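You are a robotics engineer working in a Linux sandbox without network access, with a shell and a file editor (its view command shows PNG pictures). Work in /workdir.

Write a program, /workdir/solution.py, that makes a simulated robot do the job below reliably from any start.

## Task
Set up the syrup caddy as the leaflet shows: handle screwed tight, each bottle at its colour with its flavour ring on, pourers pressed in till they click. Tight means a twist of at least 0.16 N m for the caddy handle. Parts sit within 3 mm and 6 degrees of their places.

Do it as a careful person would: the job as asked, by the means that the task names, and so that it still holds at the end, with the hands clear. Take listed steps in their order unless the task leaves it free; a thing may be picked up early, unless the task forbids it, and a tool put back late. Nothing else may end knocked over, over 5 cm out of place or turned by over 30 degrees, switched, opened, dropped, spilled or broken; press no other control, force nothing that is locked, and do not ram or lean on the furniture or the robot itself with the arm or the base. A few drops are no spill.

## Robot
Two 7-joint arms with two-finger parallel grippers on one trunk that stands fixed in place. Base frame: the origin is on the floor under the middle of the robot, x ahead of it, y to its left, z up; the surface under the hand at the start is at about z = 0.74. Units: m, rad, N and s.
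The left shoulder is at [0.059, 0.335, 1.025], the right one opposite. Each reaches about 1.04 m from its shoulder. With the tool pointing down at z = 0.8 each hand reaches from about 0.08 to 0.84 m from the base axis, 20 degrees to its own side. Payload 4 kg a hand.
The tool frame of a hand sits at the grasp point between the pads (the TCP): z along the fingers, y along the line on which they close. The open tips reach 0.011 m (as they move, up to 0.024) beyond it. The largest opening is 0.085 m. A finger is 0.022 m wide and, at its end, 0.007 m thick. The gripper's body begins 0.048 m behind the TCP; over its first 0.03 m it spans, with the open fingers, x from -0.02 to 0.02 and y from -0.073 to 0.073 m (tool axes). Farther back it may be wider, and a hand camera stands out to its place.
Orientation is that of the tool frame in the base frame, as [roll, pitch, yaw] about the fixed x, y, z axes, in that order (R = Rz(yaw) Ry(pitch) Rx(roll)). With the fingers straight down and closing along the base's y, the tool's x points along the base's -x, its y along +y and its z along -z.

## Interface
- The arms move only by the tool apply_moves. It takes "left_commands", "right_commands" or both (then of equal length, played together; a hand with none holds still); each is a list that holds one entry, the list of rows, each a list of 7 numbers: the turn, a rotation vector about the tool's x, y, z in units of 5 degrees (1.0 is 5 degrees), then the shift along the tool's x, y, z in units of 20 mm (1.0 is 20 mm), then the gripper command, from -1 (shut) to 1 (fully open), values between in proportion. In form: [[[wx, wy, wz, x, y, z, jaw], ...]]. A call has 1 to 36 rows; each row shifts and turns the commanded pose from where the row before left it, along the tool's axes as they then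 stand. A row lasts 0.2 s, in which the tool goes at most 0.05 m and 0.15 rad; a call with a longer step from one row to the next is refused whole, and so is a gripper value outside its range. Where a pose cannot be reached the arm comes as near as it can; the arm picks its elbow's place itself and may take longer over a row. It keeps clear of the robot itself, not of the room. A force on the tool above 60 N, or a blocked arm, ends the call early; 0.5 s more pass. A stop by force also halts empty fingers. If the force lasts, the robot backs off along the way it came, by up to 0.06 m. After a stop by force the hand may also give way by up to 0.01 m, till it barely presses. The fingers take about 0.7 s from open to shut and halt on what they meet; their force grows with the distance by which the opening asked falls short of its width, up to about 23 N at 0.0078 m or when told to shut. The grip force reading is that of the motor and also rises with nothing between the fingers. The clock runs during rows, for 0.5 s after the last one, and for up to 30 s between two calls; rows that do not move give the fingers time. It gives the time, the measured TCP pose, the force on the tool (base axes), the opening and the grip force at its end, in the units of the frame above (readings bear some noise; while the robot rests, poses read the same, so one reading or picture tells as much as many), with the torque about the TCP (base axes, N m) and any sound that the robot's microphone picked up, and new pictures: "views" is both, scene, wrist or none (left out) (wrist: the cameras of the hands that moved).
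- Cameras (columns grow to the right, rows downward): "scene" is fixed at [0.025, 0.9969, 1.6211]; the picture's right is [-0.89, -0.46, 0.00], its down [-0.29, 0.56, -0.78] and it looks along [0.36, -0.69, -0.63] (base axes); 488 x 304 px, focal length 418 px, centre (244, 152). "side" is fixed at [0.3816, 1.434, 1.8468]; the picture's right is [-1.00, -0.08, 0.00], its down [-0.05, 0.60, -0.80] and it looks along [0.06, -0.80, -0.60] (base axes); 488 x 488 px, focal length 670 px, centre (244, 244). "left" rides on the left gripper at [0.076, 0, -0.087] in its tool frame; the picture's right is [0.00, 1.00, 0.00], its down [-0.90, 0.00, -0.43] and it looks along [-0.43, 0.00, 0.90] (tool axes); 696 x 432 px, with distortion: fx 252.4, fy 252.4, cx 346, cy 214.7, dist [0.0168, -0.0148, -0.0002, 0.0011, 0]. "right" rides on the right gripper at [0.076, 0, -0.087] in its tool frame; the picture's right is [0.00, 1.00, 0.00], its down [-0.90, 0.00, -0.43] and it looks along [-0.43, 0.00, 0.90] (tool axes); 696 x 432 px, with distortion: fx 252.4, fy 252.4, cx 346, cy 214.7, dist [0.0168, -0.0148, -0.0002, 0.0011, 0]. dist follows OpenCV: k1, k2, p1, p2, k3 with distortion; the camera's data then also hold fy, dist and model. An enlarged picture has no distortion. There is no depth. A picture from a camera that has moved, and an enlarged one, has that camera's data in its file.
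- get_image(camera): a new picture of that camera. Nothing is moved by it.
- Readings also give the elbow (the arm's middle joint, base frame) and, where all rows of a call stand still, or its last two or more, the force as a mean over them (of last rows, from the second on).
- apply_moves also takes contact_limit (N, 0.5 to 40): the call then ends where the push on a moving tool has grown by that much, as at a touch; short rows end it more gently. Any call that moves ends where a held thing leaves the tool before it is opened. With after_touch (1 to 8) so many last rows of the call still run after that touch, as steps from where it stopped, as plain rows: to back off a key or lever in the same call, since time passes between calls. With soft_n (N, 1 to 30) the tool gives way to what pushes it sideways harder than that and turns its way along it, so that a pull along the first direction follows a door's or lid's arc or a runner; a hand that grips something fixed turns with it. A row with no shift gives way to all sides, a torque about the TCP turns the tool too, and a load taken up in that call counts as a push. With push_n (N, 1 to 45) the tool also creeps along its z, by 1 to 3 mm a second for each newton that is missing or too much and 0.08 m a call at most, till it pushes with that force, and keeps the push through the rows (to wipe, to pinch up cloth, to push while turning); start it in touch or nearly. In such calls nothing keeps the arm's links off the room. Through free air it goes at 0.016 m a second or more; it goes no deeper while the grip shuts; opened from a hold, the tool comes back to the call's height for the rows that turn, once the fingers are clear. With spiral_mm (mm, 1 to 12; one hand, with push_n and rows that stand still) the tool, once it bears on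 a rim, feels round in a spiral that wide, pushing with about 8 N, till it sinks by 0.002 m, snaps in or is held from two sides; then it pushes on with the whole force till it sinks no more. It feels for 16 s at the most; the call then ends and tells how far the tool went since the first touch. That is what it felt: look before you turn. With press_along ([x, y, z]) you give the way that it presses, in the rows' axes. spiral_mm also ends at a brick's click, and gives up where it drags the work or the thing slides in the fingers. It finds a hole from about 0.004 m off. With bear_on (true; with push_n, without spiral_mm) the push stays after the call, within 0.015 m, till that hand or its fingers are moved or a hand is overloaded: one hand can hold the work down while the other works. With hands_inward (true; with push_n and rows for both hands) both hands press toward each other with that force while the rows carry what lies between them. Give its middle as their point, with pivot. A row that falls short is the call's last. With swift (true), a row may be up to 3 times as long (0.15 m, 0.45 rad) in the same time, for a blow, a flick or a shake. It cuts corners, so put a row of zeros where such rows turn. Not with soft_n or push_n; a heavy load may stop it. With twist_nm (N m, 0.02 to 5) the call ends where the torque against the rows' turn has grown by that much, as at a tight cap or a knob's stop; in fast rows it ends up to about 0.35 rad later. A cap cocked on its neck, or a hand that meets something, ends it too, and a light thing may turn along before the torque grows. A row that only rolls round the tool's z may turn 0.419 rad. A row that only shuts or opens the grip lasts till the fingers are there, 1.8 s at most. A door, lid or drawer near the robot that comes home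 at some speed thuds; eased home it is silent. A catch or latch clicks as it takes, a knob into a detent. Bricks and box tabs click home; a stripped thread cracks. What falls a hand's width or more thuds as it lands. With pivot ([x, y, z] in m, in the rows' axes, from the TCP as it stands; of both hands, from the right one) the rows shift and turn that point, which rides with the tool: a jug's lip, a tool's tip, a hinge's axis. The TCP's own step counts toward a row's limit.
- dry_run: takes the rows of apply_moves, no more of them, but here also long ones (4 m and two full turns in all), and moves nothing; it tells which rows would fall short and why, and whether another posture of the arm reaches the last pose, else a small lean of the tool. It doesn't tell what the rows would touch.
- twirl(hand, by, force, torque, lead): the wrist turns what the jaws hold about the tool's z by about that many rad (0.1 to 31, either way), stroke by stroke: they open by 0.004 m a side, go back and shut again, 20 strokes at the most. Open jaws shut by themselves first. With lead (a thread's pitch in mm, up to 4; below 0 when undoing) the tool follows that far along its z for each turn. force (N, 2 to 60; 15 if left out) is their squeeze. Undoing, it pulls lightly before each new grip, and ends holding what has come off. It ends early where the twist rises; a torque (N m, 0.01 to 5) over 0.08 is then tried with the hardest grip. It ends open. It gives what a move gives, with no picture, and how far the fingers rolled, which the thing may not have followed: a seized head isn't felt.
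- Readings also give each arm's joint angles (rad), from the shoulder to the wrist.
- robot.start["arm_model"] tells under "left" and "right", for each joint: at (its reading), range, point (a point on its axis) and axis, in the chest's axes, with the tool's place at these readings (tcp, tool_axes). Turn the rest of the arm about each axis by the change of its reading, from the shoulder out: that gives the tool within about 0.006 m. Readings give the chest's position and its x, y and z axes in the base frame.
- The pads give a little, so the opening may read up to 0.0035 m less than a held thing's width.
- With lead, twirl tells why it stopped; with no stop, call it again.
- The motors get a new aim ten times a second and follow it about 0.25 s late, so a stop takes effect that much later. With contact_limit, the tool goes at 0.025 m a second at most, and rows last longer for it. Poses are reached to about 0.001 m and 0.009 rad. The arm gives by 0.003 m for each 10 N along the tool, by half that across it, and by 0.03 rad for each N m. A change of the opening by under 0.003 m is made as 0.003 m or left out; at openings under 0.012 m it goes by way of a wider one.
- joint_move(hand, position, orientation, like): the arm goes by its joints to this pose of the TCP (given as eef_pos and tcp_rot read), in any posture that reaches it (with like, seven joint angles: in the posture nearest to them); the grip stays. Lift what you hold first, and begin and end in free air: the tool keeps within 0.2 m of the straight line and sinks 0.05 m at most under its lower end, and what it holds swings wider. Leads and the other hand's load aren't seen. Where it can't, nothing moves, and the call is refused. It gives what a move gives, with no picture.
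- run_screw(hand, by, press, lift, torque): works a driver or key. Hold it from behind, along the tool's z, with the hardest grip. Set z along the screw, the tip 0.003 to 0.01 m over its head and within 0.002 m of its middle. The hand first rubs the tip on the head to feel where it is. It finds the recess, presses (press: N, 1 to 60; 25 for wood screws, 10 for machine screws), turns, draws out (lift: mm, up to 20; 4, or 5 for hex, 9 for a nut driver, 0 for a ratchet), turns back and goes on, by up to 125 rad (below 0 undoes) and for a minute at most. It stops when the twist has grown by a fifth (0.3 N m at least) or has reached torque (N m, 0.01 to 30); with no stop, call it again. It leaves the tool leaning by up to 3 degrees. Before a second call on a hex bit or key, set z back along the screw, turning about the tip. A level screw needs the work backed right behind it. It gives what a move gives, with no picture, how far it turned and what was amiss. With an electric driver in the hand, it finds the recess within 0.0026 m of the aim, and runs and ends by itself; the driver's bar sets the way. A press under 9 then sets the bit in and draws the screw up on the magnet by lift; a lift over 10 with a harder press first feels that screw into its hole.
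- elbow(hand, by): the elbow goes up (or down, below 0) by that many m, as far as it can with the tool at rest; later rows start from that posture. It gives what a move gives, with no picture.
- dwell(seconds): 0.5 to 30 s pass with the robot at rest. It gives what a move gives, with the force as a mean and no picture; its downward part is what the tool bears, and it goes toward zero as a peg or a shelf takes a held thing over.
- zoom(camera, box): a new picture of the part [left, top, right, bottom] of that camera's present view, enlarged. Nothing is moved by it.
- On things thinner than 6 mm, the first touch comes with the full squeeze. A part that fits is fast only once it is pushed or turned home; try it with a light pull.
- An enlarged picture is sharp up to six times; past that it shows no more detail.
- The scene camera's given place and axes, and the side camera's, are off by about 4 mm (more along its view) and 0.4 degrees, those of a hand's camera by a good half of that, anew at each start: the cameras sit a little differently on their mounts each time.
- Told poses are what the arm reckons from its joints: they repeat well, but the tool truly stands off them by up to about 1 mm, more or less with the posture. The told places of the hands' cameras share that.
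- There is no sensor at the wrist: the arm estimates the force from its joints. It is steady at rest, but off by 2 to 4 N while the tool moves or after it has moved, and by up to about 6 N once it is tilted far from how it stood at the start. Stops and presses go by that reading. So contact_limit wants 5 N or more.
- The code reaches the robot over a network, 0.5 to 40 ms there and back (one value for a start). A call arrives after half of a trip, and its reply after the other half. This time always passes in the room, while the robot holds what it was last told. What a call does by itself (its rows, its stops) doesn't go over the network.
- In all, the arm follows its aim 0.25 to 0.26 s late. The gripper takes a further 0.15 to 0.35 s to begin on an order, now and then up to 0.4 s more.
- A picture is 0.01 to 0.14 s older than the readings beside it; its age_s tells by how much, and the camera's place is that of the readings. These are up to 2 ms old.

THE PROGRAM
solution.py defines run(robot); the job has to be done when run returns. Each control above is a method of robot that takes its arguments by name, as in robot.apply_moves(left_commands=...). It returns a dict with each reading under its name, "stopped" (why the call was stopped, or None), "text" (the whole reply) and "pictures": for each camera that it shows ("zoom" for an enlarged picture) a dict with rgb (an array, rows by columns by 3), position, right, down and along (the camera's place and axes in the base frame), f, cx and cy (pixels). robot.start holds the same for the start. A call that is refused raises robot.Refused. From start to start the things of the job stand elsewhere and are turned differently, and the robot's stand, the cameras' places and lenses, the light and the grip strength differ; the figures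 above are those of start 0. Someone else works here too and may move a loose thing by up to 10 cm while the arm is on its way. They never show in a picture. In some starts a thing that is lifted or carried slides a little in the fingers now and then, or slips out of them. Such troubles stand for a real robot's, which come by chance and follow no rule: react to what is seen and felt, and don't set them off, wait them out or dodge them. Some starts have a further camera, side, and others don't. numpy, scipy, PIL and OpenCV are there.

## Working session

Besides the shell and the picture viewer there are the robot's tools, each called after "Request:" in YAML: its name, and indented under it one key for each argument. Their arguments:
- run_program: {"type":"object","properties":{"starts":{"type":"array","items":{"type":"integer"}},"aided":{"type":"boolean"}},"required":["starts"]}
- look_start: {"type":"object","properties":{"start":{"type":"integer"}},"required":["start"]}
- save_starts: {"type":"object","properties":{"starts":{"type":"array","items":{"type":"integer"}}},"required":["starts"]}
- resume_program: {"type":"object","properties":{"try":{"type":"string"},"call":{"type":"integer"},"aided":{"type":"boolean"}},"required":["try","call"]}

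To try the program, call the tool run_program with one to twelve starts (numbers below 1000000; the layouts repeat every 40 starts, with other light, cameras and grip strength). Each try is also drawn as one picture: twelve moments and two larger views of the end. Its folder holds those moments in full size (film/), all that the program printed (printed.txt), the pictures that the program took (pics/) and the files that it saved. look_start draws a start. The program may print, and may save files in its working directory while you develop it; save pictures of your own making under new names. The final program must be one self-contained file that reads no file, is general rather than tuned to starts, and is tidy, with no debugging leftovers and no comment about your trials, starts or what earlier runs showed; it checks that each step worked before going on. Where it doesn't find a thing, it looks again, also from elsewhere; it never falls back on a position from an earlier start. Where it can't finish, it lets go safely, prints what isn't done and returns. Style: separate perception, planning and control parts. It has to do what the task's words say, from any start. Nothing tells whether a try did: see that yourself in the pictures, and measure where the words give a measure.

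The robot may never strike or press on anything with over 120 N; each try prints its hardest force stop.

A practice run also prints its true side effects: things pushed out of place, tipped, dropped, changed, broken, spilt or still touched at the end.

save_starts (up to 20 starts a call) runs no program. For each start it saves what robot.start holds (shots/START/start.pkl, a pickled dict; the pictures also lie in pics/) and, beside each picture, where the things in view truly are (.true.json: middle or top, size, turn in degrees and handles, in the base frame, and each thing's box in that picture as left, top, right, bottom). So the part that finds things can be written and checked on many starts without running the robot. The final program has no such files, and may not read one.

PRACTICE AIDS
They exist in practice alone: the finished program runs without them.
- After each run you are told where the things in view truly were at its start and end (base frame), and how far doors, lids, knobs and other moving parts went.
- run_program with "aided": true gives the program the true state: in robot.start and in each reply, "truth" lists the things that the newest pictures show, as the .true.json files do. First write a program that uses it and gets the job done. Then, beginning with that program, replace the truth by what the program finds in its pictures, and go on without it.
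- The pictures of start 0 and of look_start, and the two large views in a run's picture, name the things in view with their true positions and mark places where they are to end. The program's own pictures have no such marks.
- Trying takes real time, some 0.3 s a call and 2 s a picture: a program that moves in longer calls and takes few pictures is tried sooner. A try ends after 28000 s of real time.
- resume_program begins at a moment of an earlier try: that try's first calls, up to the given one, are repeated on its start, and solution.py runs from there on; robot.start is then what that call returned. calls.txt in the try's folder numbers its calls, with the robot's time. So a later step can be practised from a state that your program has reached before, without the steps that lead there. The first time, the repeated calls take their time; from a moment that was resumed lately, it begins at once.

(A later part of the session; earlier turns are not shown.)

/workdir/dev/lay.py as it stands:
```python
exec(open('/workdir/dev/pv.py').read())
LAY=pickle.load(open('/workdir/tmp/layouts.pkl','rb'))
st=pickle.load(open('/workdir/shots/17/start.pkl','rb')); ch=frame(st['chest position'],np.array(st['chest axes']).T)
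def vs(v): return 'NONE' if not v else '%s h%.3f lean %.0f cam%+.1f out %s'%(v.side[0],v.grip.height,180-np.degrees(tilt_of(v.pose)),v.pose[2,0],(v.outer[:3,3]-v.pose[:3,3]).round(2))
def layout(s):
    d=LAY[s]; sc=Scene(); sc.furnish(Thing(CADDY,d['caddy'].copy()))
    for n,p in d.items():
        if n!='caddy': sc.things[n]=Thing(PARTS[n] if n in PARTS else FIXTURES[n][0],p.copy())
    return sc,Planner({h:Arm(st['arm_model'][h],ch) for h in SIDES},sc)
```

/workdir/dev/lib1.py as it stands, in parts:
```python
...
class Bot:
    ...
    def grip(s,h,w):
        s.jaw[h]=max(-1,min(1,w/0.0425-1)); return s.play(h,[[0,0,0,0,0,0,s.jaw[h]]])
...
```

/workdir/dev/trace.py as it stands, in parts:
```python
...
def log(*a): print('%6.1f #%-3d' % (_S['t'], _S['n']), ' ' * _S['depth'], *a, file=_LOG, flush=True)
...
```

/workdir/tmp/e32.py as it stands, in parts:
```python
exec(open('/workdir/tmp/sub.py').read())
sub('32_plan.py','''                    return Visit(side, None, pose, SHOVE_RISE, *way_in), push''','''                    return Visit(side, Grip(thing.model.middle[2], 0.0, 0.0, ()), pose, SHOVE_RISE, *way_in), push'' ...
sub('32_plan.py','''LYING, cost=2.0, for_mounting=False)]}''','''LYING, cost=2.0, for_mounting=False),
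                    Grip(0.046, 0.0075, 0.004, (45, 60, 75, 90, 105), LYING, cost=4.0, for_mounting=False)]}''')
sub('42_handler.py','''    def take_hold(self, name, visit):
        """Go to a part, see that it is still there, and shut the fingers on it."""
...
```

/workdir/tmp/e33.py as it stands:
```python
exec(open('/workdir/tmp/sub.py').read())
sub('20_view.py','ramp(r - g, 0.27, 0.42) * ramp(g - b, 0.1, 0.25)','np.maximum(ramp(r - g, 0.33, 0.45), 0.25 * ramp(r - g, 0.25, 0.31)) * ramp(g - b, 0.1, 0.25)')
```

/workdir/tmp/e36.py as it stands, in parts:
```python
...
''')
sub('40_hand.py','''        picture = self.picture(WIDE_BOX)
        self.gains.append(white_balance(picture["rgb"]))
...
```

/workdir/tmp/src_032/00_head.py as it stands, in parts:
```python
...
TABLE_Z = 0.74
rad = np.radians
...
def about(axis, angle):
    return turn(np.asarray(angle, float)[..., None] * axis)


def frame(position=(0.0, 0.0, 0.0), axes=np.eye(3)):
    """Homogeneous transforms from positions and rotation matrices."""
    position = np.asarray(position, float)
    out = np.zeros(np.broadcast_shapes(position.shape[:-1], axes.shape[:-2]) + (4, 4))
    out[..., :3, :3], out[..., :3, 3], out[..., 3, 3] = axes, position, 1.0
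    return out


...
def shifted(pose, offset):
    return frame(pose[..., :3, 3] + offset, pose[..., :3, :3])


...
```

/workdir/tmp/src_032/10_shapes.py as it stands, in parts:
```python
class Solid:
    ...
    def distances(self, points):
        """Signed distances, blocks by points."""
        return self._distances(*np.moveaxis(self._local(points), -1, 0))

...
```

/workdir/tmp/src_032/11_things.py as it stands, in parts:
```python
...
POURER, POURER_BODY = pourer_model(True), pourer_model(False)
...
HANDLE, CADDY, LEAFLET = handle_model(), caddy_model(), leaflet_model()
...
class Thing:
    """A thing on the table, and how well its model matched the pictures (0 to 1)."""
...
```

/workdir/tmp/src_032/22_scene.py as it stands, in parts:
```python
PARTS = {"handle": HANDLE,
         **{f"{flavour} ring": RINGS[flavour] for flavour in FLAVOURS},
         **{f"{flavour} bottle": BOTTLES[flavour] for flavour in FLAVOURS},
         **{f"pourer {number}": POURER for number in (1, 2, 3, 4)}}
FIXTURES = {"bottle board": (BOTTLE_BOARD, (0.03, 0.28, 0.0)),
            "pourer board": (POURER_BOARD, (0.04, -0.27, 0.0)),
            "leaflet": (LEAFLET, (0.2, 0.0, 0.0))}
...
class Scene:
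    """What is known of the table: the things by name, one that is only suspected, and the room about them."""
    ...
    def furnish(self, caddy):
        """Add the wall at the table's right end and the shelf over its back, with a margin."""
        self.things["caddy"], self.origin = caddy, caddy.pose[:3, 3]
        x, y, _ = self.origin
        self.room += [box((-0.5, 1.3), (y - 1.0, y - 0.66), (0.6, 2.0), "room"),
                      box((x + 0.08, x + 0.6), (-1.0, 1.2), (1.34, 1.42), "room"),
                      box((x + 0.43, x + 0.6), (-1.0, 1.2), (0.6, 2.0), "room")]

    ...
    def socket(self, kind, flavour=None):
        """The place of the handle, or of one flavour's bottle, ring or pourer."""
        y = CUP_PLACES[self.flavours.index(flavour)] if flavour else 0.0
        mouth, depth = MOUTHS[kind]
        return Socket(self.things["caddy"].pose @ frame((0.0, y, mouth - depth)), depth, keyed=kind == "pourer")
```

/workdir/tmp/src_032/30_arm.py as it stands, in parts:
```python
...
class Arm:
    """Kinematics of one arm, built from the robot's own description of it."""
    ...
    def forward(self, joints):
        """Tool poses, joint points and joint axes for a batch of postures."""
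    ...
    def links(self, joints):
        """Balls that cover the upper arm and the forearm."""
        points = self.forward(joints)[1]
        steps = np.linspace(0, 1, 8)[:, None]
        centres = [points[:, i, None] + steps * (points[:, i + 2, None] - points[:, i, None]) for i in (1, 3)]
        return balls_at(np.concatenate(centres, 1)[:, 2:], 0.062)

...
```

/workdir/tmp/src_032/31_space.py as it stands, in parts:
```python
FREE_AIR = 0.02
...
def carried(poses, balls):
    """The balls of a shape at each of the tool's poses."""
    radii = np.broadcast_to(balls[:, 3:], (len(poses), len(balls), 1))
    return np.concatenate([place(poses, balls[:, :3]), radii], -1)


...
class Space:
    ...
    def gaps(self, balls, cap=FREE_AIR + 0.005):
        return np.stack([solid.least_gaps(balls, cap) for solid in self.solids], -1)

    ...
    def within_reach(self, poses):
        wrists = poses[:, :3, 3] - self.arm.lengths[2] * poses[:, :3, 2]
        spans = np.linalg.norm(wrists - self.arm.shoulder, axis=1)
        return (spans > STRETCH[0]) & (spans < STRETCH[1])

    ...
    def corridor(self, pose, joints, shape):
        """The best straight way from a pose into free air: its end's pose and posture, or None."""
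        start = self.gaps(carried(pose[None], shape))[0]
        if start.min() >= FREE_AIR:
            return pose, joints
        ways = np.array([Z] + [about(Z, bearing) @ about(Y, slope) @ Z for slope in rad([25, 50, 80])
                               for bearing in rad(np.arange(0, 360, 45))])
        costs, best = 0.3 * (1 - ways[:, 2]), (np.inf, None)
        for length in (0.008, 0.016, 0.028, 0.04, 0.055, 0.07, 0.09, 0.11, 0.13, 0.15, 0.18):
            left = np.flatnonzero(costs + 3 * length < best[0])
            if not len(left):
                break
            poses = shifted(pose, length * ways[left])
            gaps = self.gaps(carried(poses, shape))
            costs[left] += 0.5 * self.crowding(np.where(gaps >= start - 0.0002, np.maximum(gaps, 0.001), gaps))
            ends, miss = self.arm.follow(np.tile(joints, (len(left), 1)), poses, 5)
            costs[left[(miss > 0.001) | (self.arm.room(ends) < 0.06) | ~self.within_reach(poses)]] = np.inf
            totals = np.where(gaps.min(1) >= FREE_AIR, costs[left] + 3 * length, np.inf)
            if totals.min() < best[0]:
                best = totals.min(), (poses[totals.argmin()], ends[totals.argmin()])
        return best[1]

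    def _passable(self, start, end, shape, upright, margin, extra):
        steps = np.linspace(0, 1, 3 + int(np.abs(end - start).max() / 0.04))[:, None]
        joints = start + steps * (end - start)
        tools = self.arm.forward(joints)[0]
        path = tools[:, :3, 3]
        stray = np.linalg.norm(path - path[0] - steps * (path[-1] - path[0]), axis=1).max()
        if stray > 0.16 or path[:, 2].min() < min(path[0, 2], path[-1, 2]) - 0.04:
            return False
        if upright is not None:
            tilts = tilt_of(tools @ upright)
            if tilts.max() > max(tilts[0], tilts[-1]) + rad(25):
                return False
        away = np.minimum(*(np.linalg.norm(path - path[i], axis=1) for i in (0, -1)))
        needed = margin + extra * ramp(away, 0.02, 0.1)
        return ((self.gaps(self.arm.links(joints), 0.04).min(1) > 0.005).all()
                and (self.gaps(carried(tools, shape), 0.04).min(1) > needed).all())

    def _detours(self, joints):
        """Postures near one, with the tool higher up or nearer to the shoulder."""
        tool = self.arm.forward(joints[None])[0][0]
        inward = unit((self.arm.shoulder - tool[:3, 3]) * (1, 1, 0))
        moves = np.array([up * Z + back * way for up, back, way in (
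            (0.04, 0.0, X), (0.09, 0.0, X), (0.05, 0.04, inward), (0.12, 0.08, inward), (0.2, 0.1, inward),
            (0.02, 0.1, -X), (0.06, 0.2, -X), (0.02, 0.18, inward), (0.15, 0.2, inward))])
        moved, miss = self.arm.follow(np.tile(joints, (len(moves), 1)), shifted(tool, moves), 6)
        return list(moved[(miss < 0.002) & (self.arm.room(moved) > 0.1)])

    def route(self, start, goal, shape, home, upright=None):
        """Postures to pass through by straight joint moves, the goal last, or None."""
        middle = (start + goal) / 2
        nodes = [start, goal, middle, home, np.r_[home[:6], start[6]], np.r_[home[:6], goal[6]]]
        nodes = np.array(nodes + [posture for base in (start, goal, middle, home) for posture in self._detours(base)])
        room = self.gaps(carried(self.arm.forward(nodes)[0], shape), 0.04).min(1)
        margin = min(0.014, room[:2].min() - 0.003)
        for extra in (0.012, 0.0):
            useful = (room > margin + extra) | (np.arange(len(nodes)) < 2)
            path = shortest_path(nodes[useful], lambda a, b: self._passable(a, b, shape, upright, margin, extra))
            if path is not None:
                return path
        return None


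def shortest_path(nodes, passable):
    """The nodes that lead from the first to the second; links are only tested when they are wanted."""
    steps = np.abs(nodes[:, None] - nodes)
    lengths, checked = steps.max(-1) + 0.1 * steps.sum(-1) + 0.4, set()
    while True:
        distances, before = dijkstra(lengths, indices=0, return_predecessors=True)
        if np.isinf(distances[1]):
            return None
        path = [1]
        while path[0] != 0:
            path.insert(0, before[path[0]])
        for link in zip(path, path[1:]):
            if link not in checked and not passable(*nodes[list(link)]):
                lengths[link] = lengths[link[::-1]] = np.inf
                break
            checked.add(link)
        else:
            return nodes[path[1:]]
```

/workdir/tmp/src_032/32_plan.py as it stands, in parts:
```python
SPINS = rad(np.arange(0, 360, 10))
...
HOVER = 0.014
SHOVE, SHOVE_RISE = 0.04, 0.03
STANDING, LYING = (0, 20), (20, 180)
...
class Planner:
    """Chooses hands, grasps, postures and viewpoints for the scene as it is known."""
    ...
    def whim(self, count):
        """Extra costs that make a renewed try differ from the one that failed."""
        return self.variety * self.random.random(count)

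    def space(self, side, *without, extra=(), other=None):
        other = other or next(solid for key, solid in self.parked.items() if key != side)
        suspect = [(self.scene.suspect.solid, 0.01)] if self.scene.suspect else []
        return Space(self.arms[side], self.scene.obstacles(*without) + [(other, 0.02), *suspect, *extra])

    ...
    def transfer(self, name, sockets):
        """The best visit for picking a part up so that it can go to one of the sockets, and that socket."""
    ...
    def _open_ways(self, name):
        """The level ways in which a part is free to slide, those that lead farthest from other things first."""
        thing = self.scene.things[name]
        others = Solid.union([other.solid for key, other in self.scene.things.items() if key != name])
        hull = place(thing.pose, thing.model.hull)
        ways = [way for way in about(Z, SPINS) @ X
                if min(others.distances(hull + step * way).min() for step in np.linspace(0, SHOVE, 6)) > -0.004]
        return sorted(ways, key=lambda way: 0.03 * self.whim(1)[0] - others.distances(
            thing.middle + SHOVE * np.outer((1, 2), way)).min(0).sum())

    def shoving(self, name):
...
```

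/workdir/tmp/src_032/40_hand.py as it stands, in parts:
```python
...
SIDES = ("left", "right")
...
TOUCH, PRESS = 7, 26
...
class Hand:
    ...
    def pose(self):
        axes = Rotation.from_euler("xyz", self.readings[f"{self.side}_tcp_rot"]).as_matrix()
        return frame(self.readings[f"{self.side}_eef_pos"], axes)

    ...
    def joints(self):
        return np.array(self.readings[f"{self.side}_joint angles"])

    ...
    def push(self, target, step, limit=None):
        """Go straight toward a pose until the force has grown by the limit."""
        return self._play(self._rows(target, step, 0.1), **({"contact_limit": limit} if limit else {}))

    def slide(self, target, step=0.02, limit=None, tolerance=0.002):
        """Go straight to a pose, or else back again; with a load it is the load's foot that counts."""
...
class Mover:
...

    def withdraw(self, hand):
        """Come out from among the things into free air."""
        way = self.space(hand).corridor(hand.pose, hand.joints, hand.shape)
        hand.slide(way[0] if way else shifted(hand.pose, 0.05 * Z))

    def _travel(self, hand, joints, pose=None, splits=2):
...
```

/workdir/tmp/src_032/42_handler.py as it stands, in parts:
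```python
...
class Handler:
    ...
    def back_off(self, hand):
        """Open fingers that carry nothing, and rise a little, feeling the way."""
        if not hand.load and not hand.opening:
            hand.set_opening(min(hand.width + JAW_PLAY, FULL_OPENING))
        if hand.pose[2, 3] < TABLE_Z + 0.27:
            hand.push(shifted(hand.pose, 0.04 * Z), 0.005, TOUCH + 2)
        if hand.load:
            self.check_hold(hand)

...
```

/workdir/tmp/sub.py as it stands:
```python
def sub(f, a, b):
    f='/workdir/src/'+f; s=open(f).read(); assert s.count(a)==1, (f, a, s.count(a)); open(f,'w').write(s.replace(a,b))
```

```bash
cd /workdir; f() { grep -v -E "set_down|make_safe|followed (caddy|board|leaf)" | cut -c1-175; }; for s in 54 59; do echo == $s; grep -B5 "no free way" runs/032_start$s/log.txt | f | head -14; done; echo == 57; n=$(grep -n "DROP pourer 2" runs/032_start57/log.txt | head -1 | cut -d: -f1); sed -n "$n,+22p" runs/032_start57/log.txt | f; echo ...; grep -n -E "TROUBLE|REFUSED" runs/032_start57/log.txt | tail -16 | cut -c1-150
```

```text
== 54
 838.8 #325   = route 2 legs 
 852.0 #330   = refound ring/min m0.19 [0.5121 0.0372 0.7552] t23 h62 ERR[ -25.9  -25.8 -103.8] t74 y254 
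 852.0 #330   = _close_look mint ring ring/min m0.19 [0.5121 0.0372 0.7552] t23 h62 ERR[ -25.9  -25.8 -103.8] t74 y254 
 852.0 #330   = route 3 legs 
 861.7 #334   = route NONE 
 861.7 #334   !! TROUBLE in _close_look no free way was found for the arm
--
1163.5 #500   . apply r {'contact_limit': 9} [0.5852 0.0287 1.0493] F [-2.8, 0.2, -1.3] Tz -0.23 w 0.012 0.1 
1164.7 #501  > _advance =================== pourer mint
1164.7 #501   = route 2 legs 
1170.5 #504   = route NONE 
1170.5 #504   !! TROUBLE in _close_look no free way was found for the arm
--
1173.1 #505   . apply r {'contact_limit': 9} [0.6097 0.0282 0.9597] F [0.2, -1.4, 0.4] Tz -0.19 w 0.012 0.1 
== 59
 680.3 #237   . apply r {'contact_limit': 14} [0.5617 0.1384 0.9921] F [1.1, 1.7, -0.3] Tz 0.09 w 0.0119 0.1 
 680.3 #237   !! TROUBLE in slide the hand was held up on its way
 680.3 #237  > _advance =================== ring mint
 681.5 #238   = route 2 legs 
 687.2 #240   = route NONE 
 687.2 #240   !! TROUBLE in _close_look no free way was found for the arm
--
1487.3 #632  > _advance =================== pourer lemon
1496.5 #637   = _close_look pourer 4 pourer/bla m0.95 [0.5381 0.0599 0.8946] t0 h97 ERR[ 1.1 -0.1 -0.4] t0 y97 (1.2s)
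1496.5 #637   > _finish_pourer pourer 4 -97.2
1496.5 #637    = twisting left h0.022 at [0.54  0.057 0.903] lean 10 cam-0.2 out [ 0.028 -0.028  0.037] by -70 
1498.6 #638    = route NONE 
1498.6 #638    !! TROUBLE in _finish_pourer no free way was found for the arm
== 57
1281.6 #538   DROP pourer 2
1282.9 #539   . apply r  [0.5966 0.0044 1.0104] F [0.3, -2.2, -1.9] Tz 0.27 w 0.0454 0.1 heard: thud
1284.2 #540   !! TROUBLE in _advance the pourer 2 slipped out of the fingers
1286.3 #542  > _advance =================== pourer lemon
1296.1 #546   = refound pourer/bla m0.01 [0.6021 0.0309 0.7869] t1 h-0 ERR[-18.9 -34.1  31.9] t90 y175 
1296.1 #546   = _close_look pourer 2 pourer/bla m0.01 [0.6021 0.0309 0.7869] t1 h-0 ERR[-18.9 -34.1  31.9] t90 y175 
1296.1 #546   > look_round [0.5993 0.0081 0.77  ]
1296.1 #546    = route 2 legs 
1307.4 #551   = _leads pourer 2 0.52 [0.61  0.068 0.755] t64 ; 0.20 [0.529 0.102 0.773] t2 (1.6s)
1327.1 #556   = _close_look pourer 2 pourer/bla m0.81 [0.6216 0.0647 0.7559] t91 h-6 ERR[ 0.6 -0.3  0.9] t90 y175 (1.3s)
1327.1 #556   = transfer right h0.022 at [0.613 0.062 0.775] lean 19 cam-0.3 out [0.   0.   0.04] -> caddy [ 0.538 -0.038  0.86 ] 
1327.1 #556   > pick pourer 2
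1342.5 #558    = route NONE 
1342.5 #558    !! TROUBLE in pick no free way was found for the arm
...
670:1910.3 #785   !! TROUBLE in _close_look no free way was found for the arm
677:1914.1 #788   !! TROUBLE in _close_look no free way was found for the arm
684:1917.9 #791   !! TROUBLE in _close_look no free way was found for the arm
691:1922.1 #794   !! TROUBLE in _close_look no free way was found for the arm
698:1926.3 #797   !! TROUBLE in _close_look no free way was found for the arm
724:1941.9 #805   !! TROUBLE in _close_look no free way was found for the arm
731:1945.9 #808   !! TROUBLE in _close_look no free way was found for the arm
738:1950.3 #811   !! TROUBLE in _close_look no free way was found for the arm
745:1954.2 #814   !! TROUBLE in _close_look no free way was found for the arm
809:2074.3 #874    !! TROUBLE in put the pourer 2 would not go in
835:2114.3 #897    REFUSED joint_move {'hand': 'right', 'position': [0.1251490601615946, -0.30511312167248056, 0.9620401632995418], 'like': [0.5685889
836:2114.3 #897    !! TROUBLE in travel joint_move was refused: it found no way there; nothing moved
837:2118.4 #898    REFUSED joint_move {'hand': 'right', 'position': [0.1251490601615946, -0.30511312167248056, 0.9620401632995418], 'like': [0.5685889
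838:2118.4 #898    !! TROUBLE in travel joint_move was refused: it found no way there; nothing moved
839:2120.3 #899    REFUSED joint_move {'hand': 'right', 'position': [0.1251490601615946, -0.30511312167248056, 0.9620401632995418], 'like': [0.5685889
840:2120.3 #899    !! TROUBLE in travel joint_move was refused: it found no way there; nothing moved
```

```bash
cd /workdir; f() { grep -v -E "set_down|make_safe|followed (caddy|board|leaf)" | cut -c1-165; }; sed -n '/^1342.5 #558.*TROUBLE/,+26p' runs/032_start57/log.txt | f; echo ...; sed -n '746,836p' runs/032_start57/log.txt | f | grep -v -E "fit_held|apply" | tail -26; grep -E "^(556|557|558|559|560) " runs/032_start57/calls.txt | cut -c1-200
```

```text
1342.5 #558    !! TROUBLE in pick no free way was found for the arm
1342.5 #558  > _advance =================== pourer lemon
1342.5 #558   = route 3 legs 
1363.6 #564   = _close_look pourer 2 pourer/bla m0.86 [0.6215 0.0644 0.7553] t91 h-6 ERR[ 0.5 -0.6  0.3] t90 y175 (1.6s)
1363.6 #564   = transfer right h0.022 at [0.613 0.062 0.774] lean 18 cam-0.3 out [0.   0.   0.04] -> caddy [ 0.538 -0.038  0.86 ] 
1363.6 #564   > pick pourer 2
1377.7 #566    = route NONE 
1377.7 #566    !! TROUBLE in pick no free way was found for the arm
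1377.7 #566  > _advance =================== pourer lemon
1377.7 #566   = route 3 legs 
1399.5 #572   = _close_look pourer 2 pourer/bla m0.85 [0.6214 0.0647 0.7553] t91 h-6 ERR[ 0.4 -0.3  0.3] t90 y175 (1.6s)
1399.5 #572   = transfer right h0.022 at [0.612 0.062 0.774] lean 19 cam-0.3 out [0.   0.   0.04] -> caddy [ 0.538 -0.038  0.86 ] 
1399.5 #572   > pick pourer 2
1413.7 #574    = route NONE 
1413.7 #574    !! TROUBLE in pick no free way was found for the arm
1413.7 #574  > _advance =================== pourer lemon
1413.7 #574   = route 3 legs 
1435.5 #580   = _close_look pourer 2 pourer/bla m0.88 [0.6216 0.0647 0.7552] t91 h-6 ERR[ 0.6 -0.3  0.2] t90 y175 (1.7s)
...
2041.7 #854    = _sight_past_load caddy shown 48 
2041.7 #855    = followed ring/lem m0.89 [ 0.5391 -0.0399  0.851 ] t0 h-0 ERR[2.1 0.1 1. ] t0 y68 d[ 0.4 -1.6  0.1] 
2041.7 #855    = _sight_past_load lemon ring shown 91 
2047.1 #858    = _lower 14.4 mm 
2051.2 #860    = _lower 1.5 mm 
2057.3 #864    = _sight_past_load caddy shown 48 
2057.3 #865    = followed ring/lem m0.90 [ 0.539  -0.0395  0.851 ] t0 h-0 ERR[2.  0.5 1. ] t0 y68 d[-0.2 -1.3  0.1] 
2057.3 #865    = _sight_past_load lemon ring shown 87 
2064.3 #870    = _lower 13.9 mm 
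2068.2 #872    = _lower 1.0 mm 
2074.3 #874    !! TROUBLE in put the pourer 2 would not go in
2076.6 #875    = placing right h0.022 at [ 0.372 -0.033  0.777] lean 18 cam-0.3 out [0.    0.    0.022] 
2076.6 #875    > put 
2076.6 #875     = placing right h0.022 at [ 0.372 -0.029  0.777] lean 16 cam-0.3 out [0.    0.    0.022] 
2077.4 #876     = route 2 legs 
2088.8 #884     = _lower 2.9 mm 
2091.3 #886  > _advance =================== pourer lemon
2101.3 #890   = _close_look pourer 2 pourer/bla m0.87 [ 0.372 -0.027  0.754] t90 h-176 ERR[ 2.  1. -1.] t90 y4 
2101.3 #890   = transfer right h0.022 at [ 0.372 -0.027  0.768] lean 45 cam-0.7 out [0.   0.   0.04] -> caddy [ 0.539 -0.038  0.86 ] (2.3s)
2101.3 #890   > pick pourer 2
2109.6 #893    = followed pourer/bla m0.86 [ 0.3711 -0.027   0.7543] t90 h-176 ERR[ 1.1  1.  -0.7] t90 y4 d[-0.9  0.1  0.2] 
2114.3 #897   > put 
2114.3 #897    = placing right h0.022 at [ 0.538 -0.052  0.896] lean 45 cam+0.7 out [-0.008 -0.008  0.056] 
2114.3 #897    = route 2 legs 
2114.3 #897    REFUSED joint_move {'hand': 'right', 'position': [0.1251490601615946, -0.30511312167248056, 0.9620401632995418], 'like': [0.5685889021455229, 0.000732
2114.3 #897    !! TROUBLE in travel joint_move was refused: it found no way there; nothing moved
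556 1327.1 s zoom
557 1330.1 s apply_moves
558 1342.5 s joint_move
559 1345.8 s joint_move
560 1348.7 s joint_move
```

```bash
cd /workdir; sed -n '/^2057.3 #864/,/would not go in/p' runs/032_start57/log.txt | cut -c1-175; sed -n '746,800p' runs/032_start57/log.txt | grep -E "fit_held|transfer|snap" | cut -c1-175;  echo == 60;  sed -n '/DROP pourer 1/,/was not found/p' runs/032_start60/log.txt | grep -v -E "set_down|make_safe|followed (caddy|board|leaf)|route|apply" | cut -c1-170 | head -20
```

```text
2057.3 #864    = followed caddy/lab m0.70 [0.5317 0.0018 0.763 ] t0 h-0 ERR[1.7 0.8 1. ] t0 y0 d[-0.6  0.1  0. ] 
2057.3 #864    = _sight_past_load caddy shown 48 
2057.3 #865    = followed ring/lem m0.90 [ 0.539  -0.0395  0.851 ] t0 h-0 ERR[2.  0.5 1. ] t0 y68 d[-0.2 -1.3  0.1] 
2057.3 #865    = _sight_past_load lemon ring shown 87 
2059.3 #866    . apply r {'contact_limit': 7} [ 0.5371 -0.0602  0.9126] F [-1.2, -4.4, -1.8] Tz 0.0 w 0.0295 41.6 
2060.0 #867    . apply r {'contact_limit': 7} [ 0.5376 -0.0616  0.9136] F [-1.1, -4.2, -2.5] Tz 0.07 w 0.0295 41.7 
2060.7 #868    . apply r {'contact_limit': 7} [ 0.5377 -0.0606  0.9134] F [-1.3, -4.5, -2.2] Tz 0.0 w 0.0295 42.0 
2063.0 #869    . apply r {'contact_limit': 7} [ 0.5379 -0.061   0.9041] F [-1.3, -4.1, -2.6] Tz -0.1 w 0.0295 41.7 stopped in row 9 (right hand): touch
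2064.3 #870    . apply r {'contact_limit': 7} [ 0.5377 -0.0611  0.904 ] F [0.2, -4.8, -2.5] Tz 0.14 w 0.0295 41.5 stopped in row 4 (right hand): touch
2064.3 #870    = _lower 13.9 mm 
2066.9 #871    . apply r {'push_n': 9, 'spiral_mm': 4} [ 0.5375 -0.0614  0.891 ] F [-0.2, -4.4, -0.5] Tz 0.23 w 0.0295 41.9 the right tool went since the first touch: [-0.0001
2068.2 #872    . apply r {'contact_limit': 7} [ 0.5375 -0.0615  0.8911] F [-0.5, -4.3, -0.9] Tz 0.19 w 0.0295 42.1 stopped in row 4 (right hand): touch
2068.2 #872    = _lower 1.0 mm 
2073.2 #873    . apply r {'contact_limit': 26} [ 0.5377 -0.0612  0.8911] F [-0.7, -5.3, 0.1] Tz 0.16 w 0.0295 41.0 stopped in row 22 (right hand): touch
2074.3 #874    !! TROUBLE in put the pourer 2 would not go in
1977.8 #822   = transfer right h0.022 at [0.613 0.058 0.776] lean 25 cam-0.3 out [0.007 0.    0.054] -> caddy [ 0.538 -0.039  0.86 ] 
2008.3 #835    = fit_held pourer/bla m0.77 [0.6238 0.0632 0.7945] t90 h-6 ERR[ 2.8 -0.8  1.5] t90 y175 d[ 0.2  0.4 -0.1] 0.2deg 
2022.0 #840    = fit_held pourer/bla m0.75 [ 0.5154 -0.039   0.9763] t0 h-122 ERR[ 2.4 -1.   1.3] t0 y243 d[-0.5  1.1  0. ] 1.4deg 
2025.8 #843    = fit_held pourer/bla m0.82 [ 0.5391 -0.0369  0.9259] t0 h-122 ERR[2.1 0.1 0.9] t1 y241 d[-1.   0.1  0.9] 0.3deg 
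2041.7 #853    = fit_held pourer/bla m0.82 [ 0.5394 -0.0392  0.9264] t1 h-122 ERR[ 2.4 -0.2  0.4] t1 y241 d[0.1 0.2 0.2] 0.4deg 
2057.3 #863    = fit_held pourer/bla m0.81 [ 0.5395 -0.0388  0.9254] t1 h-122 ERR[2.5 0.2 0.4] t1 y241 d[-0.3 -0.1  0.3] 0.4deg 
== 60
1212.3 #507   DROP pourer 1
1214.9 #509   !! TROUBLE in _advance the pourer 1 slipped out of the fingers
1216.4 #510  > _advance =================== pourer lemon
1223.0 #514   = refound pourer/bla m0.13 [ 0.5943 -0.0598  0.7884] t5 h0 ERR[ -0.7 -20.8  17.4] t111 y176 
1223.0 #514   = _close_look pourer 1 pourer/bla m0.13 [ 0.5943 -0.0598  0.7884] t5 h0 ERR[ -0.7 -20.8  17.4] t111 y176 
1223.0 #514   > look_round [ 0.5697 -0.0842  0.77  ]
1229.3 #518   = _leads pourer 1 0.22 [ 0.607 -0.051  0.756] t114 (1.6s)
1238.7 #522   = refound pourer/bla m0.27 [ 0.6069 -0.034   0.7509] t109 h112 ERR[ 11.9   5.  -20.1] t111 y176 
1242.0 #524   = refound pourer/bla m0.21 [ 0.6062 -0.0336  0.752 ] t106 h112 ERR[ 11.2   5.4 -19. ] t111 y176 
1242.0 #524   = _close_look pourer 1 pourer/bla m0.21 [ 0.6062 -0.0336  0.752 ] t106 h112 ERR[ 11.2   5.4 -19. ] t111 y176 (1.6s)
1242.0 #524   > _survey 
1280.1 #550   = _survey 12 (1.9s)
1280.1 #550   = _leads pourer 1 0.38 [0.606 0.64  0.754] t112 ; 0.28 [ 0.601 -0.052  0.776] t4 ; 0.24 [0.62  0.099 0.755] t91 (4.1s)
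1301.6 #555   = refound pourer/bla m0.24 [0.628  0.6282 0.7605] t70 h-45 ERR[  -9.   588.2 -134.5] t0 y-1 
1304.2 #557   = refound pourer/bla m0.17 [0.5817 0.6551 0.7515] t105 h-156 ERR[ -55.3  615.1 -143.5] t0 y-1 
1304.2 #557   = _close_look pourer 1 pourer/bla m0.17 [0.5817 0.6551 0.7515] t105 h-156 ERR[ -55.3  615.1 -143.5] t0 y-1 (1.3s)
1326.5 #562   = refound pourer/bla m0.20 [ 0.6052 -0.0576  0.7899] t6 h0 ERR[ 10.2 -18.6  18.9] t111 y176 
1332.4 #564   = refound pourer/bla m0.33 [ 0.6008 -0.0531  0.7905] t6 h-0 ERR[  5.8 -14.1  19.5] t111 y176 
1332.4 #564   = _close_look pourer 1 pourer/bla m0.33 [ 0.6008 -0.0531  0.7905] t6 h-0 ERR[  5.8 -14.1  19.5] t111 y176 (1.7s)
1344.5 #569   = refound pourer/bla m0.18 [0.6389 0.073  0.7504] t112 h-60 ERR[ 43.9 112.  -20.6] t111 y176 
```

```bash
cd /workdir; grep -h -E "= shoving|MOVED.*board" runs/032_start*/log.txt | cut -c1-140 | head -20; grep -h -c "DROP" runs/032_start*/log.txt | tr '\n' ' '
```

```text
 875.5 #384    = shoving left h0.007 at [0.642 0.031 0.765] lean 45 cam+0.0 out [0.012 0.    0.055] push [ 0.008 -0.047  0.   ] (8.8s)
 907.1 #397    MOVED pourer board [ 0.629 -0.162  0.754] -> [ 0.629 -0.182  0.754] tilt 0
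 931.3 #406    = shoving NONE (14.7s)
 662.2 #249    = shoving right h0.007 at [ 0.594 -0.076  0.781] lean 25 cam-0.4 out [0.003 0.    0.037] push [0.    0.048 0.   ] (24.5s)
 757.7 #272    = shoving left h0.007 at [0.592 0.036 0.78 ] lean 25 cam-0.2 out [0.017 0.    0.066] push [ 0.008 -0.047  0.   ] (22.0s)
 833.2 #290    = shoving right h0.007 at [ 0.601 -0.07   0.77 ] lean 25 cam-0.4 out [0.   0.   0.03] push [0.008 0.047 0.   ] (18.1s)
 902.2 #309    = shoving right h0.007 at [ 0.6   -0.034  0.77 ] lean 25 cam-0.2 out [0.007 0.    0.045] push [0.016 0.045 0.   ] (14.8s)
 970.1 #328    = shoving left h0.007 at [0.609 0.083 0.769] lean 25 cam-0.2 out [0.    0.    0.046] push [-0.    -0.048  0.   ] (17.4s)
 640.3 #233    = shoving left h0.007 at [0.586 0.024 0.782] lean 25 cam-0.4 out [0.    0.1   0.114] push [0.008 0.047 0.   ] (19.4s)
1795.0 #794    = shoving left h0.022 at [0.581 0.16  0.77 ] lean 45 cam+0.7 out [0.   0.   0.03] push [-0.048  0.     0.   ] 
1851.5 #814    = shoving NONE 
1866.2 #819    = shoving left h0.022 at [0.562 0.17  0.773] lean 45 cam+0.7 out [0.   0.   0.03] push [-0.047 -0.008  0.   ] 
1910.0 #837    = shoving left h0.022 at [0.574 0.149 0.773] lean 45 cam+0.0 out [0.005 0.005 0.045] push [-0.047  0.008  0.   ] 
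1951.2 #857    = shoving NONE 
2215.5 #976    = shoving left h0.022 at [0.565 0.165 0.776] lean 25 cam+0.4 out [0.   0.   0.03] push [-0.047 -0.008  0.   ] 
2290.4 #1010    = shoving left h0.022 at [0.572 0.161 0.772] lean 45 cam+0.7 out [0.   0.   0.03] push [-0.048  0.     0.   ] 
5 3 7 2 5 6 7 1 3 4 3 4 
```

```bash
cd /workdir; sed -n '/^ 875.5 #384.*shoving/,+12p' runs/032_start45/log.txt | grep -v -E "set_down|make_safe|route" | cut -c1-160;  grep "^ 875.5 #384" runs/032_start45/log.txt | grep close_look | cut -c1-160; python3 - <<'E'
import glob,re,collections
c=collections.defaultdict(lambda:[0,0])
for f in sorted(glob.glob('/workdir/runs/0[23][0-9]_start*/log.txt')):
    lean=None
    for l in open(f):
        m=re.search(r'= (placing|twisting) .* lean (\d+)',l)
        if m: lean=(m.group(1)[:5],int(m.group(2))//15*15)
        if "'contact_limit': 26" in l:
            c[lean][0]+=1
            if 'snap' not in l: c[lean][1]+=1; print(f.split('/')[3],lean,l[:8],l.split('}')[1][:100].strip())
print(dict(c))
E
```

```text
 875.5 #384    = shoving left h0.007 at [0.642 0.031 0.765] lean 45 cam+0.0 out [0.012 0.    0.055] push [ 0.008 -0.047  0.   ] (8.8s)
 895.8 #388    = followed ring/che m0.95 [ 0.6387 -0.018   0.7479] t180 h-177 ERR[-0.3  1.   0.9] t180 y197 d[-0.7  1.8 -0. ] 
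 897.5 #389    . apply l {'contact_limit': 9} [0.641  0.0307 0.7958] F [1.9, 2.5, -0.7] Tz -0.03 w 0.0 23.9 
 897.5 #390    = followed ring/che m0.96 [ 0.6385 -0.0179  0.7478] t180 h173 ERR[-0.5  1.1  0.8] t180 y197 d[-0.2  0.2 -0.1] 
 901.6 #394    . apply l {'contact_limit': 7} [0.6404 0.032  0.7651] F [1.6, 3.3, -2.5] Tz 0.06 w 0.0 24.0 
 902.5 #395    . apply l {'contact_limit': 7} [0.6413 0.0339 0.7648] F [1.6, 3.2, -2.2] Tz 0.08 w 0.0 24.2 
 903.2 #396    . apply l {'contact_limit': 7} [0.6405 0.0327 0.7646] F [1.6, 3.2, -2.4] Tz 0.15 w 0.0 24.0 
 907.1 #397    MOVED pourer board [ 0.629 -0.162  0.754] -> [ 0.629 -0.182  0.754] tilt 0
 907.1 #397    . apply l {'contact_limit': 7} [ 0.6482 -0.0138  0.7652] F [0.8, 5.2, -2.2] Tz 0.1 w 0.0 24.9 
 908.4 #398   !! TROUBLE in _advance no grasp was found for the cherry ring where it lay
 911.8 #400   . apply l {'contact_limit': 9} [ 0.6477 -0.0046  0.8354] F [0.0, 2.4, -0.3] Tz 0.09 w 0.0121 0.2 
 875.5 #384   = _close_look cherry ring ring/che m0.96 [ 0.6393 -0.0198  0.7479] t180 h-65 ERR[ 0.3 -0.8  0.9] t180 y197 
020_start10 ('placi', 60) 1195.0 # [ 0.5237 -0.1028  0.8887] F [1.6, 1.4, 3.8] Tz -0.11 w 0.0292 39.1 stopped in row 29 (left hand): t
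027_start34 ('placi', 15) 1119.2 # [0.5885 0.2421 0.9054] F [-4.7, -4.4, 20.3] Tz -0.04 w 0.03 44.6
029_start112 ('placi', 90) 1212.0 # [ 0.6591 -0.1047  0.8872] F [-0.8, 0.1, 5.7] Tz 0.12 w 0.0296 24.6 stopped in row 29 (right hand):
032_start57 ('placi', 60) 2040.6 # [ 0.5377 -0.0614  0.8913] F [-2.1, -5.9, 0.5] Tz -0.12 w 0.0295 41.9 stopped in row 22 (right hand)
032_start57 ('placi', 60) 2056.2 # [ 0.5377 -0.0613  0.8912] F [-1.3, -4.7, -0.2] Tz -0.03 w 0.0295 41.3 stopped in row 22 (right hand
032_start57 ('placi', 60) 2073.2 # [ 0.5377 -0.0612  0.8911] F [-0.7, -5.3, 0.1] Tz 0.16 w 0.0295 41.0 stopped in row 22 (right hand):
{('placi', 0): [141, 0], ('placi', 60): [15, 4], ('placi', 75): [23, 0], ('placi', 90): [16, 1], ('placi', 15): [22, 1], ('placi', 30): [7, 0], ('placi', 45): [7, 0], ('twist', 0): [1, 0]}
```

```bash
cd /workdir; export OMP_NUM_THREADS=1 OPENBLAS_NUM_THREADS=1; cat >> dev/lay.py <<'E'
def from_log(run, filled=('mint','lemon','grape','cherry'), pourers=()):
    txt=open(f'/workdir/runs/{run}/log.txt').read(); sc=Scene(); P={}
    for n,k,p,t,h in _re.findall(r'^    ([a-z0-9 ]+) (\w+)/\w+ m[\d.]+ \[(.*?)\] t(\d+) h(-?\d+)',txt,_re.M): P.setdefault(n,(np.array(p.split(),float),float(t),float(h)))
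    p,_,h=P['caddy']; sc.furnish(Thing(CADDY,frame((p[0]+0.007,p[1],0.74),about(Z,rad(h)))))
    for n in FIXTURES: sc.things[n]=Thing(FIXTURES[n][0],frame((*P[n][0][:2],0.74),about(Z,rad(P[n][2]))))
    for f in filled:
        for k in ('bottle','ring'): sc.things[f+' '+k]=Thing(PARTS[f+' '+k],sc.socket(k,f).pose)
    sc.things['handle']=Thing(HANDLE,sc.socket('handle').pose)
    for i,f in enumerate(pourers): sc.things['pourer %d'%(i+1)]=Thing(POURER,sc.socket('pourer',f).pose)
    return sc,Planner({h:Arm(st['arm_model'][h],ch) for h in SIDES},sc)
def lying(c,t,h):
    ax=about(Z,rad(h))@about(Y,rad(t)); return Thing(POURER,frame(np.array(c)-ax@[0,0,0.036],ax))
E
cat > tmp/t66.py <<'E'
exec(open('/workdir/dev/lay.py').read())
sc,pl=from_log('032_start57',pourers=('mint',)); n='pourer 2'; sc.things[n]=lying((0.6216,0.0647,0.7559),91,-6)
v,s=pl.transfer(n,[sc.socket('pourer','lemon')]); print(vs(v),v.pose[:3,3],v.joints, v.pose[:3,:3])
sp=pl.space(v.side); sh=v.grip.open_shape; home=pl.homes[v.side]; arm=sp.arm
print('route',sp.route(home,v.joints,sh,home))
for d in sp._detours(v.joints):
    T=arm.forward(d[None])[0]; print((T[0,:3,3]-v.outer[:3,3]).round(2),'gap %.3f link %.3f'%(sp.gaps(carried(T,sh),0.04).min(),sp.gaps(arm.links(d[None]),0.04).min()),[sp._passable(d,v.joints,sh,None,0.014,e) for e in (0.012,0)],[sp._passable(home,d,sh,None,0.014,e) for e in (0.012,0)])
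print('link at goal',sp.gaps(arm.links(v.joints[None]),0.04).round(3))
E
python tmp/t66.py
```

```text
r h0.022 lean 19 cam-0.3 out [0.   0.   0.04] [0.6127 0.0623 0.7749] [ 0.481   1.2726  0.0001  0.4277 -0.2967  1.5839 -0.5471] [[ 0.9608 -0.106  -0.2563]
 [-0.0558 -0.9791  0.1956]
 [-0.2717 -0.1736 -0.9466]]
route None
[-0.   -0.    0.04] gap 0.033 link 0.040 [np.True_, np.True_] [np.False_, np.False_]
[-0.03 -0.02  0.05] gap 0.007 link 0.040 [np.False_, np.False_] [np.False_, np.False_]
[-0.07 -0.05  0.12] gap -0.006 link 0.040 [np.False_, np.False_] [np.False_, np.False_]
[-0.08 -0.06  0.2 ] gap -0.031 link -0.029 [np.False_, np.False_] [np.False_, np.False_]
[-0.1  -0.    0.02] gap -0.014 link 0.040 [np.False_, np.False_] [np.False_, np.False_]
[-0.2  -0.    0.06] gap -0.005 link 0.040 [np.False_, np.False_] [np.False_, np.False_]
[-0.15 -0.1   0.02] gap 0.010 link 0.040 [np.False_, np.False_] [np.False_, np.False_]
[-0.16 -0.12  0.15] gap 0.040 link 0.040 [np.False_, np.False_] [np.True_, np.True_]
link at goal [[0.04 0.04 0.04 0.04 0.04 0.04 0.04 0.04 0.04 0.04 0.04 0.04 0.04 0.04 0.04 0.04 0.04 0.04 0.04 0.04]]
```

```bash
cd /workdir; export OMP_NUM_THREADS=1 OPENBLAS_NUM_THREADS=1; cat > tmp/e34.py <<'E'
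exec(open('/workdir/tmp/sub.py').read())
sub('31_space.py','''for slope in rad([25, 50, 80])''','''for slope in rad([25, 50, 80, 115])''')
sub('31_space.py','''            costs[left[(miss > 0.001) | (self.arm.room(ends) < 0.06) | ~self.within_reach(poses)]] = np.inf
            totals = np.where(gaps.min(1) >= FREE_AIR, costs[left] + 3 * length, np.inf)
''','''            costs[left[(miss > 0.001) | (self.arm.room(ends) < min(0.06, self.arm.room(joints)))]] = np.inf
            totals = np.where((gaps.min(1) >= FREE_AIR) & self.within_reach(poses), costs[left] + 3 * length, np.inf)
''')
sub('31_space.py','''        return ((self.gaps(self.arm.links(joints), 0.04).min(1) > 0.005).all()
                and (self.gaps(carried(tools, shape), 0.04).min(1) > needed).all())
''','''        links = self.gaps(self.arm.links(joints), 0.04).min(1)
        return (links.min() > min(0.005, links[0] - 0.001) and links[-1] > 0.005
                and (self.gaps(carried(tools, shape), 0.04).min(1) > needed).all())
''')
sub('31_space.py','''        return list(moved[(miss < 0.002) & (self.arm.room(moved) > 0.1)])

    def route(self, start, goal, shape, home, upright=None):
        """Postures to pass through by straight joint moves, the goal last, or None."""
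        middle = (start + goal) / 2
        nodes = [start, goal, middle, home, np.r_[home[:6], start[6]], np.r_[home[:6], goal[6]]]
        nodes = np.array(nodes + [posture for base in (start, goal, middle, home) for posture in self._detours(base)])
        room = self.gaps(carried(self.arm.forward(nodes)[0], shape), 0.04).min(1)
        margin = min(0.014, room[:2].min() - 0.003)
        for extra in (0.012, 0.0):
            useful = (room > margin + extra) | (np.arange(len(nodes)) < 2)
            path = shortest_path(nodes[useful], lambda a, b: self._passable(a, b, shape, upright, margin, extra))
            if path is not None:
                return path
        return None
''','''        return list(moved[miss < 0.002])

    def route(self, start, goal, shape, home, upright=None):
        """Postures to pass through by straight joint moves, the goal last, or None.

        Where the plain detours lead nowhere, postures scattered about both ends are tried as well.
        """
        ends, middle = np.array([start, goal]), (start + goal) / 2
        plain = [middle, home, np.r_[home[:6], start[6]], np.r_[home[:6], goal[6]]]
        plain += [posture for base in (start, goal, middle, home) for posture in self._detours(base)]
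        scattered = np.repeat(ends, 100, 0) + np.random.normal(0, (0.1, 0.2, 0.1, 0.2, 0.2, 0.3, 0.4), (200, 7))
        margin = min(0.014, self.gaps(carried(self.arm.forward(ends)[0], shape), 0.04).min() - 0.003)
        for nodes, extra in ((np.array(plain), 0.012), (np.array(plain), 0.0), (np.r_[plain, scattered], 0.0)):
            tools = self.arm.forward(nodes)[0]
            useful = ((self.gaps(carried(tools, shape), 0.04).min(1) > margin + extra)
                      & (self.arm.room(nodes) > 0.1) & (tools[:, 0, 3] > 0.22))
            passable = functools.partial(self._passable, shape=shape, upright=upright, margin=margin, extra=extra)
            path = shortest_path(np.r_[ends, nodes[useful]], passable)
            if path is not None:
                return path
        return None
''')
sub('31_space.py','''        path = [1]
        while path[0] != 0:''','''        path = [1]
        while path[0] != 0:''')
sub('40_hand.py','''    def withdraw(self, hand):
        """Come out from among the things into free air."""
        way = self.space(hand).corridor(hand.pose, hand.joints, hand.shape)
        hand.slide(way[0] if way else shifted(hand.pose, 0.05 * Z))
''','''    def rise(self, hand):
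        """Feel the way up a little from a place low over the table."""
        if hand.pose[2, 3] < TABLE_Z + 0.2:
            hand.push(shifted(hand.pose, 0.04 * Z), 0.005, TOUCH + 2)

    def withdraw(self, hand):
        """Come out from among the things into free air."""
        for _ in range(2):
            way = self.space(hand).corridor(hand.pose, hand.joints, hand.shape)
            if way:
                hand.slide(way[0])
                break
            self.rise(hand)
''')
sub('42_handler.py','''        if hand.pose[2, 3] < TABLE_Z + 0.27:
            hand.push(shifted(hand.pose, 0.04 * Z), 0.005, TOUCH + 2)
''','''        self.mover.rise(hand)
''')
sub('32_plan.py','''        ways = [way for way in about(Z, SPINS) @ X
                if min(others.distances(hull + step * way).min() for step in np.linspace(0, SHOVE, 6)) > -0.004]
        return sorted(ways, key=lambda way: 0.03 * self.whim(1)[0] - others.distances(
            thing.middle + SHOVE * np.outer((1, 2), way)).min(0).sum())
''','''        steps, least = np.linspace(0, SHOVE, 6), min(others.distances(hull).min(), 0.0) - 0.002
        ways = [way for way in about(Z, SPINS) @ X
                if all(others.distances(hull + step * way).min() > least for step in steps)]
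        return sorted(ways, key=lambda way: 0.02 * self.whim(1)[0] - others.distances(
            thing.middle + SHOVE * np.outer((1, 2, 3), way)).min(0).sum())
''')
sub('32_plan.py','SHOVE, SHOVE_RISE = 0.04, 0.03','SHOVE, SHOVE_RISE = 0.05, 0.03')
E
python tmp/e34.py; sed -i "s/^print('route'.*/t0=time.time(); print('route',[sp.route(home,v.joints,sh,home) is not None and len(sp.route(v.joints,home,sh,home)) for k in range(4)],time.time()-t0); sys.exit()/" tmp/t66.py; timeout 500 python tmp/t66.py | tail -1; sed -n '/^1795.0 #794/,/^1951.2/p' runs/032_start54/log.txt | grep -E "close_look|shoving|limit': 7" | cut -c1-140
```

```text
route [2, 2, 2, 2] 3.323296546936035
1795.0 #794   = _close_look pourer 2 pourer/bla m0.66 [0.5279 0.1422 0.7525] t89 h-1 ERR[ 0.9  1.2 -2.5] t90 y180 (1.7s)
1795.0 #794    = shoving left h0.022 at [0.581 0.16  0.77 ] lean 45 cam+0.7 out [0.   0.   0.03] push [-0.048  0.     0.   ] 
1812.3 #802    . apply l {'contact_limit': 7} [0.5792 0.1612 0.7698] F [2.6, 0.8, 2.0] Tz -0.34 w 0.0 14.5 
1816.2 #803    . apply l {'contact_limit': 7} [0.5312 0.1615 0.7705] F [3.3, -1.3, 1.2] Tz -0.3 w 0.0 14.9 
1851.5 #814   = _close_look pourer 2 pourer/bla m0.68 [0.5227 0.1395 0.7543] t91 h-12 ERR[-0.3  0.5 -0.7] t90 y167 (1.6s)
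1851.5 #814    = shoving NONE 
1866.2 #819   = _close_look pourer 2 pourer/bla m0.79 [0.5221 0.1403 0.7556] t91 h-13 ERR[-0.9  1.3  0.6] t90 y167 
1866.2 #819    = shoving left h0.022 at [0.562 0.17  0.773] lean 45 cam+0.7 out [0.   0.   0.03] push [-0.047 -0.008  0.   ] 
1886.0 #825    . apply l {'contact_limit': 7} [0.565  0.1715 0.7747] F [2.4, -1.4, 3.7] Tz -0.33 w 0.0 17.3 
1886.7 #826    . apply l {'contact_limit': 7} [0.5651 0.171  0.7742] F [1.8, -1.6, 5.3] Tz -0.27 w 0.0 16.8 
1887.4 #827    . apply l {'contact_limit': 7} [0.5652 0.1711 0.7741] F [2.0, -2.4, 6.0] Tz -0.28 w 0.0 17.5 
1888.1 #828    . apply l {'contact_limit': 7} [0.5652 0.1712 0.7741] F [2.9, -3.7, 5.3] Tz -0.26 w 0.0 16.3 
1889.3 #829    . apply l {'contact_limit': 7} [0.5622 0.1706 0.7734] F [2.0, -2.9, 1.9] Tz -0.54 w 0.0 16.7 stopped in row 3 (left hand): to
1910.0 #837   = _close_look pourer 2 pourer/bla m0.81 [0.5223 0.1403 0.7556] t91 h-13 ERR[-0.7  1.3  0.6] t90 y167 
1910.0 #837    = shoving left h0.022 at [0.574 0.149 0.773] lean 45 cam+0.0 out [0.005 0.005 0.045] push [-0.047  0.008  0.   ] 
1925.8 #844    . apply l {'contact_limit': 7} [0.5739 0.1496 0.7725] F [1.4, 1.9, 2.4] Tz -0.3 w 0.0 21.7 
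1926.5 #845    . apply l {'contact_limit': 7} [0.5726 0.1507 0.7735] F [1.2, 1.7, 1.5] Tz -0.3 w 0.0 21.8 
1930.3 #846    . apply l {'contact_limit': 7} [0.525  0.1597 0.7741] F [2.9, 0.7, 0.3] Tz -0.31 w 0.0 16.9 
1951.2 #857   = _close_look pourer 2 pourer/bla m0.77 [0.5149 0.1403 0.7551] t90 h-8 ERR[-0.1  0.3  0.1] t90 y172 (2.2s)
```

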